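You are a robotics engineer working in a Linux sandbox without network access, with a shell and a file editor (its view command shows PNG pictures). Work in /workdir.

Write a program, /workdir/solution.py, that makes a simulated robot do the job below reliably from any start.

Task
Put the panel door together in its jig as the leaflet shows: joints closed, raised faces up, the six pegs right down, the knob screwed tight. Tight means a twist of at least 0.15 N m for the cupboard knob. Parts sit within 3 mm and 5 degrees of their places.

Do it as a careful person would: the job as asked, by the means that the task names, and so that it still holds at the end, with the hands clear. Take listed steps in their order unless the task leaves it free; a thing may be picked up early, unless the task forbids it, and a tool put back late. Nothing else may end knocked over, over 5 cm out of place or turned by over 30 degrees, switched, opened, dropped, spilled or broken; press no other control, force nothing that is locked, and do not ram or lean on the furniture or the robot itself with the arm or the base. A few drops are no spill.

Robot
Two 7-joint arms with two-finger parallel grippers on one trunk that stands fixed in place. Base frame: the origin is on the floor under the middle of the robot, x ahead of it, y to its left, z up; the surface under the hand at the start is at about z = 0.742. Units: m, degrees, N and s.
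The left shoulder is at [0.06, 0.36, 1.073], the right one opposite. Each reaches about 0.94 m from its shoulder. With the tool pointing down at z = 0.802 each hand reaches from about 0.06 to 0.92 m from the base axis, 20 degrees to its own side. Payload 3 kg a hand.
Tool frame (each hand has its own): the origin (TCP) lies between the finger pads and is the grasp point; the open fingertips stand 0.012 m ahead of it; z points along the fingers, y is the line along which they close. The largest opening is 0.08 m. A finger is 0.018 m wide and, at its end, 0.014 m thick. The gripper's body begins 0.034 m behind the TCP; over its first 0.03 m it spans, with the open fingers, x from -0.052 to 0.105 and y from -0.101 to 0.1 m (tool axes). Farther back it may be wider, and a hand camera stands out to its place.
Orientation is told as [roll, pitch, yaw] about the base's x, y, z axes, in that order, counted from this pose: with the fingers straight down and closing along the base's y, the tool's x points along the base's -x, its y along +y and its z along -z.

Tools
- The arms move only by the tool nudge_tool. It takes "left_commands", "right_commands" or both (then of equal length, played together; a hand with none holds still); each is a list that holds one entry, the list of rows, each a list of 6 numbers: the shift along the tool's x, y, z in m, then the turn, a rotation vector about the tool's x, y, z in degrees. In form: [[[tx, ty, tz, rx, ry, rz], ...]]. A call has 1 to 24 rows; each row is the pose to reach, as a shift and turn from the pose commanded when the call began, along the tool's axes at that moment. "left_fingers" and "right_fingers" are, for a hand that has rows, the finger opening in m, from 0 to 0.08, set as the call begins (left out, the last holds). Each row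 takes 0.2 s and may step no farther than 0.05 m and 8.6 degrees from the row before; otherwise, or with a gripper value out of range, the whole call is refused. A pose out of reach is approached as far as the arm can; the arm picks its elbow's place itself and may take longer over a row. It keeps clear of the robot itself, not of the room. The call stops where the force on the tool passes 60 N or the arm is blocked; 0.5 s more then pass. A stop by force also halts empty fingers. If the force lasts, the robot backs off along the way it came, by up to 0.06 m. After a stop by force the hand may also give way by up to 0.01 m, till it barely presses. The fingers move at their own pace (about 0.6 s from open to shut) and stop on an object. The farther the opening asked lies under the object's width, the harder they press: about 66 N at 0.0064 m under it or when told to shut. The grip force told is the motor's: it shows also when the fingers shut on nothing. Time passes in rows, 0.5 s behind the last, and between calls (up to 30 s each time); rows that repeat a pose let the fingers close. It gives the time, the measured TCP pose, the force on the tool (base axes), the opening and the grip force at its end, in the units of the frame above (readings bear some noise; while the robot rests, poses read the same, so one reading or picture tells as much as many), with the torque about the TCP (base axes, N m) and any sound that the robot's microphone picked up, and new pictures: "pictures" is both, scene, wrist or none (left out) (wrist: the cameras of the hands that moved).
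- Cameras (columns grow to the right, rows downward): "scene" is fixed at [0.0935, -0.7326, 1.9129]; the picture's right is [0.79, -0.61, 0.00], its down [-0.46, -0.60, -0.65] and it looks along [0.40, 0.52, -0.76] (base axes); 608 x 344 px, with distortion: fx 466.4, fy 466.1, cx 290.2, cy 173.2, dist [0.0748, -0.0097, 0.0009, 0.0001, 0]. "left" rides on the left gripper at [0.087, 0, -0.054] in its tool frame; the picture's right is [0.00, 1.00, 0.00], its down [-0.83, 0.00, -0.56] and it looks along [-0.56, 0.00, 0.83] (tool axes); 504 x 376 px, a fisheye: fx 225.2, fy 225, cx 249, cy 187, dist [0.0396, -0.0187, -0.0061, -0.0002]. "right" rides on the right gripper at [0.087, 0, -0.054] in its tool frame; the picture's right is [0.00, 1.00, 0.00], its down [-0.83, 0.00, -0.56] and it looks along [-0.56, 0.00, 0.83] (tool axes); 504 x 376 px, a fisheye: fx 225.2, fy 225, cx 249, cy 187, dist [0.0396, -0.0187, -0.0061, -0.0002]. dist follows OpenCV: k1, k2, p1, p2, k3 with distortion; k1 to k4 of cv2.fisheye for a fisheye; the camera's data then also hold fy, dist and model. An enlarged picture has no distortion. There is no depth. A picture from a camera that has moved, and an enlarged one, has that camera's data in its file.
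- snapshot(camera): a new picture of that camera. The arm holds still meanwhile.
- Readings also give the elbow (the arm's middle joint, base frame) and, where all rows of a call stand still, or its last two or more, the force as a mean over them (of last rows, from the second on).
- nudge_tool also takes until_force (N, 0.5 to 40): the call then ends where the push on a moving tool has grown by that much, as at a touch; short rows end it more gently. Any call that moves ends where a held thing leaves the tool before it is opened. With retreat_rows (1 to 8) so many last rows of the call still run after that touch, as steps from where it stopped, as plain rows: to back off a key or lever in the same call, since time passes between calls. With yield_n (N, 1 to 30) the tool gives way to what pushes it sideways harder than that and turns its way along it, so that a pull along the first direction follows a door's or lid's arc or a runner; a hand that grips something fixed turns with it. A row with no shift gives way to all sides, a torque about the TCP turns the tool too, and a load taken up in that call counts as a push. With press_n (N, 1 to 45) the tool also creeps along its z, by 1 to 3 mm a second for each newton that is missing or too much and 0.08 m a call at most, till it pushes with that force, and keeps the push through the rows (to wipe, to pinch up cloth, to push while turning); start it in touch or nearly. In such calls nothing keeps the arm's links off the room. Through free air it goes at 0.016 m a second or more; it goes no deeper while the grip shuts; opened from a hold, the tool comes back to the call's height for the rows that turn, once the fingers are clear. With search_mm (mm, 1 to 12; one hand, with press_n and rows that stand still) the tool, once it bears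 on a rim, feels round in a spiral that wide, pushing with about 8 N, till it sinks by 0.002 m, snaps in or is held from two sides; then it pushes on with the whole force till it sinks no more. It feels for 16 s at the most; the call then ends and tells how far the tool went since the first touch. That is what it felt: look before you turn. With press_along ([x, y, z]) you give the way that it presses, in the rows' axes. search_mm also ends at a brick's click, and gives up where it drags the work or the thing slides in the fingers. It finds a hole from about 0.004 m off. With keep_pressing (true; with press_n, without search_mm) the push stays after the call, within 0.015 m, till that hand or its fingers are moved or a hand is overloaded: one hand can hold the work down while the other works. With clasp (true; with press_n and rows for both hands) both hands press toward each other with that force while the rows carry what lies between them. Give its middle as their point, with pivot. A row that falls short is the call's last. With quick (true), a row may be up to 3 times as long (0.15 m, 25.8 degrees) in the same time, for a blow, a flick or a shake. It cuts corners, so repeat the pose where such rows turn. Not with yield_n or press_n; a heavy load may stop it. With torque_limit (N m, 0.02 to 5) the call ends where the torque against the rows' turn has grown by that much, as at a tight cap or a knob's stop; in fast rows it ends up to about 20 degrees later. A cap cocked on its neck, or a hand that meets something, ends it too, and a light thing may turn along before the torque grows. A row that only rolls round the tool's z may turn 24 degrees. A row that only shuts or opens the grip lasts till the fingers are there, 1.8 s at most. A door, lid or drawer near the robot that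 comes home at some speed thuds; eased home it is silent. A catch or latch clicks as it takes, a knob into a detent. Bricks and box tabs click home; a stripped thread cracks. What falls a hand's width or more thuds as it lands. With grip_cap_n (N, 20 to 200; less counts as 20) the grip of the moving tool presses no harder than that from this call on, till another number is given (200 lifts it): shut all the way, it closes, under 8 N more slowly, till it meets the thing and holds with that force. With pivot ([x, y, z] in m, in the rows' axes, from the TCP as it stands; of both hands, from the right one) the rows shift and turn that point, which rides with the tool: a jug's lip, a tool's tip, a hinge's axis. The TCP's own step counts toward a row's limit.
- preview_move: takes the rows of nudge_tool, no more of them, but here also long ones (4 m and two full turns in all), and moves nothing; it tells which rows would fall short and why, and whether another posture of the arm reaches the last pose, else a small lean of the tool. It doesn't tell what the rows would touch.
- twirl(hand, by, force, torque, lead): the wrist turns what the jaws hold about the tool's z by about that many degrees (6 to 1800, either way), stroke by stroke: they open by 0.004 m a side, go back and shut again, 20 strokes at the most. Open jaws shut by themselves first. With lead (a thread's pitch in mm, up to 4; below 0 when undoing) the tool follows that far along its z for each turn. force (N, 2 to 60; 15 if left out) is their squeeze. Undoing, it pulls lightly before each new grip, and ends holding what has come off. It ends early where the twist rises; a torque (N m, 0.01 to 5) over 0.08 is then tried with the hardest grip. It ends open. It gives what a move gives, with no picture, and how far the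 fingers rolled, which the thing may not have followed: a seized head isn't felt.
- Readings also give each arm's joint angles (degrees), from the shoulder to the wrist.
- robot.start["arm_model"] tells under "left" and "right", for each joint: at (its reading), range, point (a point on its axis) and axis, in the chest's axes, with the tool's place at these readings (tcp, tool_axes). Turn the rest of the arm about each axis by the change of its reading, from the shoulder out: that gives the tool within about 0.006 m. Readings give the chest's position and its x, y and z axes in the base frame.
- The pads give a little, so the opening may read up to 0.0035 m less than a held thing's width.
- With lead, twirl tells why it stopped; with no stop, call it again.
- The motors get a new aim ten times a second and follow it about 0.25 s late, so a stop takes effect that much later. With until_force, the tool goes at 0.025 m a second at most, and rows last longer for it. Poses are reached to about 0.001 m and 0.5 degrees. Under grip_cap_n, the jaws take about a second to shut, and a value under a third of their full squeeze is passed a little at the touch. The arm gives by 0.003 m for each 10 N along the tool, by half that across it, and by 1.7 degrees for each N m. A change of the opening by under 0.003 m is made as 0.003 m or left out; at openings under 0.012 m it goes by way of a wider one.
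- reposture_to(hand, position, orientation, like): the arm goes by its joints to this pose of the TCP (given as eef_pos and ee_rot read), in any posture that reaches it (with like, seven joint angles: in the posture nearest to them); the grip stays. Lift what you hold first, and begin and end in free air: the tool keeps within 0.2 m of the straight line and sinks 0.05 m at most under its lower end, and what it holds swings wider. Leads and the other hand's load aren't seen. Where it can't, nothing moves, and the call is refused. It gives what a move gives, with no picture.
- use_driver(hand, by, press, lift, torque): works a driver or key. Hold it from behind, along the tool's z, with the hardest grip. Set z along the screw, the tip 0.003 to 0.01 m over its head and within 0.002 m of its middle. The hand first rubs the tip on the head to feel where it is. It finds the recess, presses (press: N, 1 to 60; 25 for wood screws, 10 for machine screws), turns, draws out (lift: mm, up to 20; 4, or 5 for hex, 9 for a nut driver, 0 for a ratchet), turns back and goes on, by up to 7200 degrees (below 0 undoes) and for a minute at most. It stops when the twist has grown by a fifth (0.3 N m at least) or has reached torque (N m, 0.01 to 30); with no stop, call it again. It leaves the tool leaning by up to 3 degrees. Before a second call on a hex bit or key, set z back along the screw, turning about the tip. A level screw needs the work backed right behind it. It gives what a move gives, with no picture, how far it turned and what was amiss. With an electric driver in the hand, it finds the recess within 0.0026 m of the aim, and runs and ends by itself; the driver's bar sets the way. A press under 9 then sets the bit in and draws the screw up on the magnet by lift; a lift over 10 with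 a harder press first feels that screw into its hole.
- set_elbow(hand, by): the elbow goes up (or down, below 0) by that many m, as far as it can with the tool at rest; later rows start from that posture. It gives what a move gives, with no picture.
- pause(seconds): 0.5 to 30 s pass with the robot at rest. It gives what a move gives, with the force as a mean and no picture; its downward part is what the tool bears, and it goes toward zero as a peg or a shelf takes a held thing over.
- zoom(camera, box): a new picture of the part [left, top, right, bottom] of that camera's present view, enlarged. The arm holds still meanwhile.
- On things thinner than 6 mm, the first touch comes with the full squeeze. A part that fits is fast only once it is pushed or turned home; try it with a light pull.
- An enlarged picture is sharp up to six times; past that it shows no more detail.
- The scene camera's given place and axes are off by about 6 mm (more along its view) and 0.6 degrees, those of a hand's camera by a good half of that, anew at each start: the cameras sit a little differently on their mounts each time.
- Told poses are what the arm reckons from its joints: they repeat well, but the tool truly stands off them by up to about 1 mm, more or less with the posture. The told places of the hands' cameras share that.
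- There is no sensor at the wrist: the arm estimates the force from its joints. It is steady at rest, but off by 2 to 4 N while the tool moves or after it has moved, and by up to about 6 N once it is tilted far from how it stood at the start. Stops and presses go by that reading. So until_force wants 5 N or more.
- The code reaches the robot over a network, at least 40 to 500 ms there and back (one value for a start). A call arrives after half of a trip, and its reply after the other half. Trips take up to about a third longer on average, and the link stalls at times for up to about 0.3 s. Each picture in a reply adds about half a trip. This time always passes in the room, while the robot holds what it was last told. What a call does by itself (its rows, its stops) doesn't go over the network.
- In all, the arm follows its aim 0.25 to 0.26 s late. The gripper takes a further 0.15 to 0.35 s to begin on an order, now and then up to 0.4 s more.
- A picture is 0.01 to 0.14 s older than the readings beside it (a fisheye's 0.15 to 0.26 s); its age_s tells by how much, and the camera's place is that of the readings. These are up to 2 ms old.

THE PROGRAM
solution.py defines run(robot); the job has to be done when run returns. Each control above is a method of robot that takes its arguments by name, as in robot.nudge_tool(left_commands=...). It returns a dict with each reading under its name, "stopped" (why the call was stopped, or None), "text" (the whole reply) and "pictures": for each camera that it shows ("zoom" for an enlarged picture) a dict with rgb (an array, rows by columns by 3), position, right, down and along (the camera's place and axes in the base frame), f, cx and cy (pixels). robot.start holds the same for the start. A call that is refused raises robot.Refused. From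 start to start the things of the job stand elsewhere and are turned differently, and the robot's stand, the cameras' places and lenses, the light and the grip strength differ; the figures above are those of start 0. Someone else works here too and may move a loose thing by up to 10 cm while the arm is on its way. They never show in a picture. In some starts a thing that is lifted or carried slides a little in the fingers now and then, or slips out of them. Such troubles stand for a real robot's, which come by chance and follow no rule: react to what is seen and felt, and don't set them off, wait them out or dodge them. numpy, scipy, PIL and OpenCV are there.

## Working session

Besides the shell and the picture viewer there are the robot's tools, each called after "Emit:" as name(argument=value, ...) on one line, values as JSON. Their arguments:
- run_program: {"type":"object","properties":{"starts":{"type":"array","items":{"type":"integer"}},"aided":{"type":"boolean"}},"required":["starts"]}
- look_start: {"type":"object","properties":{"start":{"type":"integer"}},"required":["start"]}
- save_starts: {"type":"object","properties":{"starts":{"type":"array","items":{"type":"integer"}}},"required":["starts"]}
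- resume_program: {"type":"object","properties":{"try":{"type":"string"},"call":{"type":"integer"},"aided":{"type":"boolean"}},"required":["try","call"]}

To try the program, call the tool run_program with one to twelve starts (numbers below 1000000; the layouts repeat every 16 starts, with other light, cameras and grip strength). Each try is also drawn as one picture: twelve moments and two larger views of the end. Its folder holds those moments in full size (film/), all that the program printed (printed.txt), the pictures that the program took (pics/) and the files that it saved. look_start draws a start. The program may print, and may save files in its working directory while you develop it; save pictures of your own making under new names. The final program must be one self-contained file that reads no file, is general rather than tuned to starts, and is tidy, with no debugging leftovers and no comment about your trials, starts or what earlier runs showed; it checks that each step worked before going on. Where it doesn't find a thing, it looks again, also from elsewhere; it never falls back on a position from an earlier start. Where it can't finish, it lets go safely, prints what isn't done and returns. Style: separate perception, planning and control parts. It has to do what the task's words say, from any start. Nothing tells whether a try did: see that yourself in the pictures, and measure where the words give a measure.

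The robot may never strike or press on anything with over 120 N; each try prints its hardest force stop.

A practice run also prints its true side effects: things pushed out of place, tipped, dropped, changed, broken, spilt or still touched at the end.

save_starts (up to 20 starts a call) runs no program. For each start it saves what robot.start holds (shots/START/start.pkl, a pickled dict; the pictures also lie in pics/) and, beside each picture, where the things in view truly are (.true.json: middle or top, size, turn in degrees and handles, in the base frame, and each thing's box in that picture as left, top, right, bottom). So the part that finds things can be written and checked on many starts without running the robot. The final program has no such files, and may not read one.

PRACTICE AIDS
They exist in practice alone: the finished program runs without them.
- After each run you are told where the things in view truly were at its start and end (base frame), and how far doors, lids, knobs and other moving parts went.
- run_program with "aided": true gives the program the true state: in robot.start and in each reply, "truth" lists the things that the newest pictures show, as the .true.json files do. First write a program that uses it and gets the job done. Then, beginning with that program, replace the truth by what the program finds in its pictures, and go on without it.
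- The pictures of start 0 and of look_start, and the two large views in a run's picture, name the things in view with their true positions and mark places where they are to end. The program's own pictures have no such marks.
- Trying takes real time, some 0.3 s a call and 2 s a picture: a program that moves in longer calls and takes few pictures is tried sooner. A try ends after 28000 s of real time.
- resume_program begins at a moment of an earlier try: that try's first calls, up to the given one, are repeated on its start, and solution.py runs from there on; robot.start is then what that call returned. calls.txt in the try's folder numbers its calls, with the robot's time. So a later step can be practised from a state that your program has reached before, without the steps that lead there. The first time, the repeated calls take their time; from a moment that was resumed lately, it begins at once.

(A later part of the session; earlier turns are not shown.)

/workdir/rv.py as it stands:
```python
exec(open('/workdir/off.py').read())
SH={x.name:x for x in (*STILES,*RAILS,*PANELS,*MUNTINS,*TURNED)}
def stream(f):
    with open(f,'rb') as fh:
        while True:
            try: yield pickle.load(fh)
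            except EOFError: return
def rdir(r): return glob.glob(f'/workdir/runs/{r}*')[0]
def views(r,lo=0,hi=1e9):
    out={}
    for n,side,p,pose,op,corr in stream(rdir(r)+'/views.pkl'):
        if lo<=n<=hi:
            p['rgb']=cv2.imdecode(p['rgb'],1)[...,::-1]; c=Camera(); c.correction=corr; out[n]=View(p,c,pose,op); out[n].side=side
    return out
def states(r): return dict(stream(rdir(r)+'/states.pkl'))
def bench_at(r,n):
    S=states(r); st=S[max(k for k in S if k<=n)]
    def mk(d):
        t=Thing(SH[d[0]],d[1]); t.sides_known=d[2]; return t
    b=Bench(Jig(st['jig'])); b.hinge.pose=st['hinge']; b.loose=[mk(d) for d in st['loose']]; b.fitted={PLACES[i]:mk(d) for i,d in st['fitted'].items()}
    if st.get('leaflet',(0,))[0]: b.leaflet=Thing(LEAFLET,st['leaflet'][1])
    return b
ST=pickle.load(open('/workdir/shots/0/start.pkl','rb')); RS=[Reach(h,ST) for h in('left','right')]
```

```bash
cd /workdir && ls && wc -l src/*.py && tail -n 70 src/c_find.py && cat t35.py
```

```text
base0.py
build.py
camlib.py
collect.py
crop.py
data
dev.py
e1.py
ed.py
meas.py
mont.py
o1.txt
o2.txt
off.py
par.sh
pics
runs
rv.py
shots
show.py
sim.py
sim2.py
sim3.py
solution.py
src
src_v1
src_v2
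src_v3
start0
t1.py
t10.py
t11.py
t12.py
t13.py
t14.py
t15.py
t16.py
t17.py
t18.py
t19.py
t2.py
t20.py
t21.py
t22.py
t23.py
t24.py
t25.py
t3.py
t30.py
t31.py
t32.py
t33.py
t34.py
t35.py
t4.py
t5.py
t6.py
t7.py
t8.py
t9.py
x1.py
   397 src/a_model.py
   183 src/b_fit.py
   329 src/c_find.py
   199 src/d_bench.py
   392 src/e_plan.py
   224 src/f_control.py
   528 src/g_job.py
  2252 total
            thing.score = np.sqrt(thing.score * max(colour_match(thing, near), 0))
            parts = [other for other in scene if other not in jig.fixtures]
            if surface_under(thing.middle, jig, parts) - 6 * MM < thing.cloud[:, 2].min() < surface[2, 3] + 11 * MM:
                yield thing


def find_turned_parts(views, jig, wanted, scene):
    """Looks for the wanted pegs and the knob, first beside the flat parts and then perched on them.

    The shaded rims of the panels look much like pegs, so they come last and a find counts for less there.
    """
    wanted, found, doubtful = list(wanted), [], []

    def claim(floor):
        for thing in sorted(doubtful, key=lambda thing: -thing.score):
            if thing.score > floor and thing.shape in wanted and not overlaps(thing, found):
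                wanted.remove(thing.shape)
                found.append(thing)

    frame_parts = (*STILES, *RAILS, *MUNTINS)
    for perches, doubt in (((), 0.0), (frame_parts, 0.02), ((*frame_parts, *PANELS), 0.21)):
        known = [thing for thing in scene + found if thing.shape in TURNED or len(thing.shape.samples) and thing.shape not in perches]
        maps = {view: brown_map(view, jig.level, known) for view in views if view.fisheye and wanted}
        for spot in brown_spots(maps, jig, (25, 42) if perches else (31, 19, 6, -6)):
            surface = frame([*spot[:2], surface_under(spot, jig, scene if perches else jig.fixtures)])
            if all(thing.distance(spot[None])[0] > 8 * MM for thing in found) and spot[2] < surface[2, 3] + 45 * MM:
                for shape in dict.fromkeys(wanted):
                    for thing in turned_fits(shape, spot, surface, jig, maps, views, scene, LEVEL if perches else FLAT):
                        thing.score -= doubt
                        doubtful.append(thing)
                claim(SURE)
    claim(LIKELY)
    return found


def oddness(offsets, place, views, jig):
    """How much the colour at these offsets from one panel of the door differs from that at all the others."""
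    twins = []
    for other in PANEL_PLACES:
        x, y, z = offsets.T
        y = np.sign(y) * np.maximum(np.abs(y) + (other.shape.size[1] - place.shape.size[1]) / 2, 0)
        twins.append(apply(jig.at(other.x, other.y), np.c_[x, y, z]))
    points, total, weights = twins.pop(PANEL_PLACES.index(place)), 0.0, 0.2
    for view in views:
        own, *others = (np.log(view.colours(view.project(spots)) + 8) for spots in (points, *twins))
        differences = np.where([view.shows(spots) for spots in twins], np.linalg.norm(own - others, axis=-1), np.inf)
        weight = view.shows(points) * (np.isfinite(differences).sum(0) > 1) * ramp(unit(view.eye - points)[:, 2], 0.7, 0.95)
        total, weights = total + weight * ramp(differences.min(0), 0.1, 0.4).clip(0, 1), weights + weight
    return total / weights


def find_peg_on_panels(views, jig, scene):
    """A peg that has rolled into the shaded rim of a panel shows as the one way in which the panels differ."""
    axis = np.arange(3, 38, 5)[:, None] * UP * MM + [-2 * MM, 0, 0]
    options = []
    for place in PANEL_PLACES:
        half_x, half_y = place.shape.size[:2] / 2 - 10 * MM
        spots = itertools.product(np.linspace(-half_x, half_x, 7), np.linspace(-half_y, half_y, 17), range(0, 180, 30))
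        poses = [frame([x, y, 16.5 * MM], yawed(yaw)) @ on_side(PEG) for x, y, yaw in spots]
        near = best_views(views, jig.at(place.x, place.y)[:3, 3])
        odd = oddness(np.vstack([apply(pose, axis) for pose in poses]), place, near, jig) * np.ones(len(poses) * len(axis))
        options += zip(odd.reshape(len(poses), -1).mean(1), [jig.at(place.x, place.y) @ pose for pose in poses])
    options.sort(key=lambda option: -option[0])
    starts = [turned_about(pose, apply(pose, PEG.middle), UP * yaw) for _, pose in options[:5] for yaw in (0, np.pi)]
    peg = best_fit(PEG, starts, views, scene, 0.3 * LEVEL)
    peg.odd=options[0][0]; peg.edge=peg.score
    peg.score = np.sqrt(peg.score * options[0][0])
    return peg


exec(open('rv.py').read())
for r,lo,hi in (('020_start72',563,575),('020_start72',621,634),('020_start72',636,649),('020_start72',684,697),('017_start59',1063,1100),('017_start59',521,535),('017_start59',536,572),('017_start61',560,575),('017_start61',575,612),('017_start51',532,546),('017_start51',546,582),('017_start52',480,494),('017_start52',494,530),('020_start64',471,486),('020_start66',450,464),('020_start67',485,500)):
    V=list(views(r,lo,hi).values()); b=bench_at(r,lo); b.loose=[]; scene=b.scene(); t0=time.time()
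    t=find_peg_on_panels(V,b.jig,scene)
    print(r,lo,f"{b.jig.local(t.middle)} odd {t.odd:.2f} edge {t.edge:.2f} s{t.score:.2f}",round(time.time()-t0))
```

```bash
cd /workdir && cat src/g_job.py
```

```text
# ======================================================================================
# The job
# ======================================================================================

ROUGH_BOARD_LEVEL = 0.754
PEG_STARTED = 8 * MM
TIGHT = 0.24
MOST_ACTIONS = 30
MOST_SETBACKS = 8


class Scout:
    """Moves the cameras about to find the jig and the parts."""

    def __init__(self, hands):
        self.hands = hands

    def take_stock(self):
        hands = self.hands
        bench = hands.bench = Bench(self.seek_jig())
        orbits = [view for arm in list(hands.arms) for view in self.calibrate(arm)]
        views = self.survey()
        if bench.refit_jig(views) < LIKELY:
            raise Setback("the hinge stile cannot be made out")
        bench.loose = find_flat_parts(views, bench.jig, [s for s in bench.missing() if s not in TURNED], bench.scene())
        for arm in hands.arms:
            bench.refine_camera(arm.camera, views + orbits)
        bench.refit_jig(views)
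        bench.find_leaflet(views)
        bench.loose = []
        bench.find_missing(views)
        return bench

    def seek_jig(self):
        for x, y in itertools.product((0.75, 0.6, 0.85), (0.1, 0.3, -0.1, -0.3)):
            point = np.array([x, y, ROUGH_BOARD_LEVEL])
            jig = find_jig(self.hands.look_at(point, 0.36, 0.25, 20, self.hands.nearest_first(point)), ROUGH_BOARD_LEVEL)
            if jig:
                return jig
        raise Unfinished("the jig with the hinge stile is nowhere to be seen")

    def orbit(self, arm, thing):
        return list(plan_orbit(arm.reach, arm.lens, self.hands.room, thing.middle))

    def calibrate(self, arm):
        """Calibrates the arm's camera on a part that lies flat on the board, and gives the views."""
        jig = self.hands.bench.jig
        for y in (280, 100, 380, 200, 0):
            views = self.hands.look_at(jig.at(-150, y * arm.reach.sign)[:3, 3], 0.3, 0.2, arms=[arm])
            parts = [part for part in find_plain_parts(views, jig.level, RAILS + PANELS + MUNTINS)
                     if jig.board.distance(part.cloud).max() < 40 * MM and len(self.orbit(arm, part)) == len(ORBIT)]
            if parts:
                target = max(parts, key=lambda part: part.score + part.shape.radius - 0.5 * arm.short_of(part.pose))
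                views = [self.hands.go(arm.reach, pose).look(target.middle, 0.1) for pose in self.orbit(arm, target)]
                if calibrate(arm.camera, target, [enlarged for _, enlarged in views]) > SURE:
                    return sum(views, [])
                arm.camera.correction = np.zeros(6)
        raise Setback(f"the {arm.side} camera cannot be calibrated")

    def survey(self, shift=0):
        """Views of the whole board and its surroundings."""
        views = []
        for arm in list(self.hands.arms):
            stations = [(-215, 80), (-215, 260), (-215, 440), (-15, 440), (-15, 260), (-15, 80)]
            for x, y in stations:
                point = self.hands.bench.jig.at(x + shift, (y + shift) * arm.reach.sign)[:3, 3]
                views += self.hands.look_at(point, 0.27, 0.15, arms=[arm])
        return views

    def look_round(self, point):
        jig, views = self.hands.bench.jig, []
        point = np.array([*point[:2], jig.level])
        for x, y in ((-60, 70), (50, 50), (50, -50), (-60, -70)):
            station = point + (x * jig.inward + y * jig.leftward) * MM
            views += self.hands.look_at(station, 0.24, 0.14, arms=self.hands.nearest_first(point))
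        return views

    def find_again(self, points):
        """Looks for the missing parts round these points, and then all over the board."""
        bench = self.hands.bench
        searches = [(self.look_round, point) for point in points] + [(self.survey, shift) for shift in (30, -30)]
        for search, where in searches:
            if bench.missing():
                views = search(where)
                bench.check(views)
                bench.find_missing(views)

    def find_groove(self, rail):
        for side in (90, -90, 60, -60, 120, -120):
            if not rail.sides_known:
                views = self.hands.look_at(rail.middle, 0.2, 0.09, 45, yaws=[heading(rail.pose[:3, 0]) + side])
                if views:
                    self.confirm(rail, views)
                    self.hands.bench.find_groove(rail, views)
        if not rail.sides_known:
            raise Setback("the groove of an end rail cannot be made out")

    def confirm(self, thing, views):
        """Makes sure that the thing and all else in the views lie where they are thought to."""
        bench = self.hands.bench
        gone = bench.check(views, thing)
        if not bench.refit(thing, views):
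            bench.loose.remove(thing)
            gone.append(thing)
        if gone:
            self.find_again([lost.middle for lost in gone])
            raise Setback(f"the {gone[-1].shape.name} was not where it had been")


class Handler:
    """Takes, carries, sets down and pushes single things."""

    def __init__(self, hands, scout):
        self.hands, self.scout, self.bench = hands, scout, hands.bench

    def arrange(self, thing, goal, grasps=None):
        """Plans the thing's transfer to the goal, shifting it or its neighbours first if need be."""
        for _ in range(4):
            task = self.bench, self.hands.reaches, thing
            transfer = plan_transfer(*task, [goal], grasps)
            if transfer:
                return transfer
            relay = not hemmed_in(*task) and plan_relay(*task, goal, grasps)
            if relay:
                self.move(relay)
            else:
                self.make_room(thing)
        raise Setback(f"the {thing.shape.name} cannot be brought to its place", thing)

    def make_room(self, thing):
        task = self.bench, self.hands.reaches, thing
        if transfer := plan_clearing(*task):
            self.move(transfer)
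        elif shove := plan_shove(*task):
            self.push(shove)
        else:
            raise Setback(f"the {thing.shape.name} cannot be got at", thing)

    def park(self, thing):
        transfer = plan_parking(self.bench, self.hands.reaches, thing)
        if transfer:
            self.move(transfer)
        else:
            self.make_room(thing)

    def move(self, transfer):
        thing = transfer.thing
        self.grip(transfer)
        self.set_down(transfer)
        if thing.tilt > 1 and thing.shape not in TURNED:
            self.bench.loose.remove(thing)
            self.scout.find_again([thing.middle])

    def straddle(self, transfer):
        """Looks at the thing once more and lowers the open fingers round it; gives the tool's pose."""
        thing = transfer.thing
        arm = self.hands.go(transfer.reach, shifted(thing.pose @ transfer.grasp.pose, UP * HOVER), transfer.opening)
        self.scout.confirm(thing, arm.look(thing.middle, thing.shape.radius + 15 * MM))
        tool = thing.pose @ transfer.grasp.pose
        arm.glide(backed_off(tool, 25 * MM if thing.shape in TURNED else 40 * MM))
        to_the_floor = 3 * MM if thing.shape is PEG and thing.toppled else 0.0
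        if arm.feel(shifted(tool, -UP * to_the_floor)) and arm.above(tool) > 3 * MM:
            self.bench.failed_holds.append(tool)
            raise Setback(f"the fingers met something beside the {thing.shape.name}", thing)
        return tool

    def grip(self, transfer):
        thing, tool, arm = transfer.thing, self.straddle(transfer), self.hands.arm
        arm.set_fingers(0.0)
        if not -4.5 * MM < arm.opening - transfer.grasp.width < 2.5 * MM:
            self.bench.failed_holds.append(tool)
            arm.set_fingers(transfer.opening)
            raise Setback(f"the fingers did not close on the {thing.shape.name}", thing)
        self.bench.loose.remove(thing)
        missed_by = apply(inverse(arm.pose), tool[:3, 3]) * [1, 0, 1]
        arm.load = Thing(thing.shape, shifted(inverse(transfer.grasp.pose), missed_by))
        arm.hold = Hold(tool, arm.opening, transfer.opening)

    def bring(self, transfer, height):
        """Carries the load to this height over its goal; gives the tool's pose at the goal."""
        tool = transfer.goal @ transfer.grasp.pose
        self.hands.arm.step(UP * 25 * MM)
        self.hands.go(transfer.reach, shifted(tool, UP * height))
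        return tool

    def look_at_load(self):
        """Measures how a peg or knob hangs in the fingers; gives the views."""
        arm = self.hands.arm
        views = arm.look(arm.held.middle - UP * 10 * MM, arm.load.shape.radius + 25 * MM)
        arm.load.pose = inverse(arm.pose) @ refit_in_hand(arm.held, arm.pose, views, self.bench.scene()).pose
        return views

    def set_down(self, transfer):
        tool, arm = self.bring(transfer, 27 * MM), self.hands.arm
        if transfer.thing.shape in TURNED and transfer.goal[2, 2] > 0.9:
            self.look_at_load()
            tool = transfer.goal @ inverse(arm.load.pose)
            arm.glide(shifted(tool, UP * 20 * MM))
        if arm.feel(shifted(tool, -UP * MM)) and arm.above(tool) > 9 * MM and transfer.thing.shape is PEG:
            arm.search_down(8, 4)
        if arm.above(tool) > 9 * MM:
            raise Setback(f"the {transfer.thing.shape.name} met something as it was set down")
        self.let_go(transfer.thing, transfer.goal)

    def release(self):
        arm = self.hands.arm
        clearance, arm.load = 30 * MM if arm.hold.width < 10 * MM else 50 * MM, None
        arm.set_fingers(arm.hold.opening)
        arm.glide(backed_off(arm.aim, clearance))

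    def let_go(self, thing, pose):
        thing.pose = pose
        self.bench.loose.append(thing)
        self.release()

    def put_back(self):
        """Returns what the hand holds to where it was taken from, where it has to be looked for anew."""
        arm = self.hands.arm
        self.hands.travel(arm, shifted(arm.hold.tool, UP * 35 * MM))
        if arm.feel(arm.hold.tool) and arm.above(arm.hold.tool) > 9 * MM and arm.load.shape is PEG:
            arm.search_down(8, 6)
        self.release()

    def push(self, push, overrun=0.0):
        """Pushes no harder than the loose board bears, in a few goes if the thing is stiff."""
        behind, end = (shifted(push.start, push.direction * distance) for distance in (-RUN_UP, push.length + overrun))
        arm = self.hands.go(push.reach, shifted(behind, UP * 45 * MM), push.opening)
        arm.glide(shifted(behind, UP * 25 * MM))
        if arm.feel(behind) and arm.above(behind) > 3 * MM:
            raise Setback(f"the fingers met something behind the {push.thing.shape.name}", push.thing)
        for force in (7, 8, 9):
            if not arm.feel(end, force) or arm.short_of(end) < overrun + MM:
                break
        travelled = (arm.pose - push.start)[:3, 3] @ push.direction
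        push.thing.pose = shifted(push.thing.pose, push.direction * np.clip(travelled, 0, push.length))
        arm.step(-push.direction * 6 * MM)
        arm.step(UP * 50 * MM)

    def recover(self, setback):
        """Frees the hand, takes it out of the way, and looks for what is in doubt."""
        arm = self.hands.arm
        spots = [arm.pose[:3, 3]]
        if setback.doubtful in self.bench.loose:
            self.bench.loose.remove(setback.doubtful)
            spots = [setback.doubtful.middle]
        self.hands.withdraw()
        if arm.load:
            self.put_back()
            spots.append(arm.hold.tool[:3, 3])
        self.scout.find_again(spots)


class Fitter:
    """Puts the door together, one place at a time, going by what is known of the bench."""

    def __init__(self, handler):
        self.handler = handler
        self.hands, self.scout, self.bench = handler.hands, handler.scout, handler.bench
        self.pushes = Counter()
        self.square = False

    @property
    def jig(self):
        return self.bench.jig

    def advance(self):
        """Does the next thing that brings one of the open places nearer to being filled."""
        places = self.bench.open_places()
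        pairs = [(place, thing) for place in places for thing in self.bench.loose if thing.shape is place.shape]
        if not pairs:
            raise Setback(f"no {places[0].shape.name} is in sight")
        place, thing = min(pairs, key=lambda pair: self.effort(*pair))
        if in_the_way := things_in_the_way(self.bench, place, thing):
            self.handler.park(in_the_way[0])
        elif place.shape is PEG:
            (self.press_peg if self.started(thing, place) else self.start_peg)(thing, place)
        elif place.shape is KNOB:
            (self.tighten_knob if self.started(thing, place) else self.start_knob)(thing, place)
        elif thing.toppled:
            self.handler.park(thing)
        elif not thing.sides_known:
            self.scout.find_groove(thing)
        else:
            (self.push_home if self.lined_up(thing, place) else self.line_up)(thing, place)

    def effort(self, place, thing):
        distance = np.linalg.norm(thing.middle - self.jig.at(place.start or place.x, place.y)[:3, 3])
        if thing.shape is PEG:
            return distance + thing.toppled + 2 * PLACES.index(place)
        return distance + len(things_in_the_way(self.bench, place, thing))

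    def record(self, thing, place):
        self.bench.loose.remove(thing)
        self.bench.fitted[place] = thing

    # ---------------------------------------------------------------- the flat parts

    def lane(self, place):
        """The y at which a flat part has to be slid in, going by the parts that take it."""
        if place.shape in RAILS:
            return place.y
        rails = [rail for rail in RAIL_PLACES if place.shape is KNOB_STILE or abs(rail.y - place.y) < 90]
        return place.y + np.mean([self.rail_end(self.bench.fitted[rail]) - rail.y for rail in rails])

    def rail_end(self, rail):
        ends = self.jig.local(apply(rail.pose, np.array([[-70, 0, 0], [70, 0, 0]]) * MM))
        return ends[ends[:, 0].argmin(), 1]

    def offset(self, thing, place):
        """How many millimetres a flat part is from its place along and across its lane, and how it is turned."""
        x, y, _ = self.jig.local(thing.pose[:3, 3])
        yaw = heading(thing.pose[:3, 0]) - heading(self.jig.inward) - place.yaw
        return x - place.x, y - self.lane(place), wrapped(2 * yaw) / 2 if thing.shape.reversible else wrapped(yaw)

    def lined_up(self, thing, place):
        along, across, yaw = self.offset(thing, place)
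        flat = thing.tilt < 1 and thing.pose[2, 3] < self.jig.level + 2 * MM
        slack = min(1 + 0.4 * self.bench.tries[place], 2.6)
        return flat and along > place.start - place.x - 6 and max(abs(across), abs(yaw)) < slack

    def inspect(self, thing, place):
        views = self.hands.look_at(self.jig.at(-85, 0.7 * place.y)[:3, 3], 0.25, 0.16)
        self.bench.follow_board(views)
        for rail in RAIL_PLACES:
            if rail in self.bench.fitted:
                self.bench.refit(self.bench.fitted[rail], views)
        self.scout.confirm(thing, views)

    def line_up(self, thing, place):
        """Sets the part down at the start of its lane; one that is stuck in the lane is drawn back first."""
        transfer = self.handler.arrange(thing, self.jig.at(place.start, self.lane(place), yaw=place.yaw))
        self.handler.grip(transfer)
        along, across, _ = self.offset(thing, place)
        entered = place.x + along - place.start
        if self.bench.tries[place] and abs(across) < 6 and entered > 3:
            self.hands.arm.feel(shifted(self.hands.arm.aim, -self.jig.inward * entered * MM), 2 * TOUCH)
        self.handler.set_down(transfer)
        self.bench.tries[place] += 1
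        self.inspect(thing, place)

    def push(self, thing, direction, length, opening, overrun):
        push = plan_push(self.bench, self.hands.reaches, thing, direction, length, opening)
        if push is None:
            raise Setback(f"there is no room to push the {thing.shape.name}", thing)
        self.handler.push(push, overrun)

    def push_home(self, thing, place):
        length = max(-self.offset(thing, place)[0], 0) * MM
        overrun = min(0.5 + self.pushes[place], 2.5) * MM if thing.shape in PANELS + MUNTINS else 2.5 * MM
        self.push(thing, self.jig.inward, length, pusher_opening(thing.shape), overrun)
        self.pushes[place] += 1
        self.inspect(thing, place)
        along, across, yaw = self.offset(thing, place)
        widest_gap = -along + abs(yaw) * DEG * thing.shape.size[1] / MM / 2
        if widest_gap > 1.6 or max(along, abs(across)) > 8 or abs(yaw) > 2.9:
            raise Setback(f"the {thing.shape.name} did not go home")
        self.record(thing, place)

    # ---------------------------------------------------------------- the pegs and the knob

    def started(self, thing, place):
        return thing.tilt < 9 and np.linalg.norm((thing.pose - self.bench.seat(place))[:2, 3]) < 5 * MM

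    def offer(self, thing, place, started, height, grasps=None):
        """Takes the thing and looks at it over its seat; gives its pose in that seat."""
        transfer = self.handler.arrange(thing, shifted(self.bench.seat(place), UP * started), grasps)
        self.handler.grip(transfer)
        self.handler.bring(transfer, height - started)
        self.bench.tries[place] += 1
        self.bench.refit(self.bench.stile_of(place), self.handler.look_at_load(), self.hands.arm.held)
        return frame(self.bench.seat(place)[:3, 3], transfer.goal[:3, :3])

    def start_peg(self, peg, place):
        """The camera tells the direction of the peg's tip; a touch beside the hole also tells its distance."""
        seated, arm = self.offer(peg, place, PEG_STARTED, 36 * MM), self.hands.arm
        for _ in range(3):
            tool = seated @ inverse(arm.load.pose)
            arm.glide(shifted(tool, UP * 29 * MM))
            arm.feel(shifted(tool, UP * PEG_STARTED))
            touched = arm.above(tool)
            if touched > 28 * MM:
                break
            if touched > 13 * MM:
                arm.search_down(10, 4)
            if arm.above(tool) < max(13 * MM, touched - 8 * MM):
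                return self.handler.let_go(peg, shifted(self.bench.seat(place), UP * PEG_STARTED))
            sight = arm.load.pose[:3, 3] - arm.lens
            lower = np.clip(touched - HINGE_STILE.height, -6 * MM, 6 * MM)
            arm.load.pose = shifted(arm.load.pose, -sight * lower / (arm.pose[2, :3] @ sight))
            arm.step(UP * 9 * MM)
        raise Setback("a peg did not find its hole")

    def press_peg(self, peg, place):
        """Presses the peg right down with the fingertips, which also tells how high it stands."""
        plan = plan_press(self.bench, self.hands.reaches, peg, self.bench.seat(place), self.hands.arm.pose)
        if plan is None:
            raise Setback("there is no room to press a peg")
        reach, down = plan
        arm = self.hands.go(reach, shifted(down, UP * 25 * MM))
        arm.set_fingers(0.0)
        if not arm.feel(shifted(down, -UP * 7 * MM)):
            raise Setback("a peg is not in its hole", peg)
        for force in (20, 42):
            if arm.above(down) > 0.7 * MM:
                arm.press_down(force)
        proud = arm.above(down)
        peg.pose = shifted(self.bench.seat(place), UP * max(proud, 0))
        arm.step(UP * 25 * MM)
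        if proud > 2.2 * MM:
            self.handler.park(peg)
            raise Setback("a peg does not go right down")
        self.record(peg, place)

    def start_knob(self, knob, place):
        """Sets the knob on its screw and gives it two turns. One that has caught sinks, or drags the door."""
        seated, arm = self.offer(knob, place, THREAD_LENGTH, 31 * MM, list(upright_grasps(KNOB, [0]))), self.hands.arm
        tool = seated @ inverse(arm.load.pose)
        arm.glide(shifted(tool, UP * 18 * MM))
        arm.feel(tool)
        if arm.above(tool) > THREAD_LENGTH + 1.7 * MM:
            touched = arm.pose
            arm.search_down(8, 4)
            if arm.above(touched) > -1.7 * MM and arm.short_of(touched) < 5.5 * MM:
                raise Setback("the knob did not find its screw")
            arm.feel(shifted(tool, UP * arm.above(tool)), 2 * TOUCH)
        elif arm.above(tool) < 2.5 * MM:
            raise Setback("the knob came down beside its screw")
        arm.load = None
        self.turn_knob(arm.aim, 2)
        self.handler.let_go(knob, shifted(self.bench.seat(place), UP * (THREAD_LENGTH - 2 * THREAD_PITCH)))
        self.knob_height(knob, place)

    def turn_knob(self, tool, turns):
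        """Tells whether the knob came tight within so many turns."""
        for _ in range(turns):
            self.hands.arm.feel(tool)
            if self.hands.arm.screw(THREAD_PITCH, TIGHT):
                return True
        return False

    def knob_height(self, knob, place):
        views = self.hands.look_at(knob.middle, 0.2, 0.1, 50)
        self.bench.follow_door(views)
        height = self.bench.refit_height(knob, place, views)
        if height is None:
            raise Setback("the knob is not on its screw", knob)
        return height

    def tighten_knob(self, knob, place):
        hold = plan_transfer(self.bench, self.hands.reaches, knob, [knob.pose], list(upright_grasps(KNOB, [0])))
        if hold is None:
            raise Setback("there is no room to turn the knob")
        tool = self.handler.straddle(hold)
        tight = self.turn_knob(shifted(tool, UP * ((self.bench.seat(place) - knob.pose)[2, 3] + MM)), 9)
        self.hands.arm.step(UP * 40 * MM)
        if self.knob_height(knob, place) > 2 * MM or not tight:
            raise Setback("the knob does not come down tight")
        self.record(knob, place)

    # ---------------------------------------------------------------- the whole door

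    def measure_door(self):
        """How far the door has come away from the fence, and how far its knob stile is racked to the left."""
        if not self.bench.follow_door(self.hands.look_at(self.jig.at(-58, 0)[:3, 3], 0.29, 0.2)):
            raise Setback("the door cannot be made out")
        hinge, stile = self.bench.hinge, self.bench.fitted[STILE_PLACE]
        return -self.jig.local(hinge.cloud)[:, 0].min() * MM, apply(inverse(hinge.pose), stile.pose[:3, 3])[1]

    def square_up(self):
        """Pegs and knob shift and rack the door a little: pushes it square and back against the fence."""
        stile = self.bench.fitted[STILE_PLACE]
        gap, rack = self.measure_door()
        if abs(rack) > 0.9 * MM:
            self.push(stile, -np.sign(rack) * self.jig.leftward, abs(rack), 0.0, 0.0)
        self.push(stile, self.jig.inward, max(gap, 0), pusher_opening(KNOB_STILE), 3.5 * MM)
        gap, rack = self.measure_door()
        self.square = max(gap, abs(rack)) < 1.6 * MM
        if not self.square:
            raise Setback("the door does not sit square in its jig")


def persist(action, done, recover):
    """Repeats the action till it is done, recovering from setbacks."""
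    setbacks, pending = [], None
    for _ in range(MOST_ACTIONS):
        try:
            if pending:
                recover(pending)
                pending = None
            action()
        except Setback as setback:
            pending = setback
            setbacks.append(setback)
        if done():
            return
        if len(setbacks) == MOST_SETBACKS:
            break
    raise Unfinished(setbacks[-1] if setbacks else "no headway is being made")


def assemble(hands):
    scout = Scout(hands)
    persist(scout.take_stock, lambda: hands.bench and hands.bench.loose, lambda setback: hands.withdraw())
    handler = Handler(hands, scout)
    fitter = Fitter(handler)
    try:
        for count in range(len(PLACES)):
            persist(fitter.advance, lambda: len(hands.bench.fitted) > count, handler.recover)
        persist(fitter.square_up, lambda: fitter.square, handler.recover)
    finally:
        if hands.arm.load:
            hands.withdraw()
            handler.put_back()


def run(robot):
    hands = Hands(robot)
    try:
        assemble(hands)
        print("The door is together.")
    except (Unfinished, Setback) as reason:
        left = Counter(place.shape.name for place in PLACES if not hands.bench or place not in hands.bench.fitted)
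        print(f"Stopped because {reason}. Parts not fitted:", ", ".join(f"{n} x {name}" for name, n in left.items()) or "none")
    try:
        hands.withdraw()
        hands.rest(hands.arm)
    except Setback as reason:
        print(f"The hands may not be clear: {reason}.")
```

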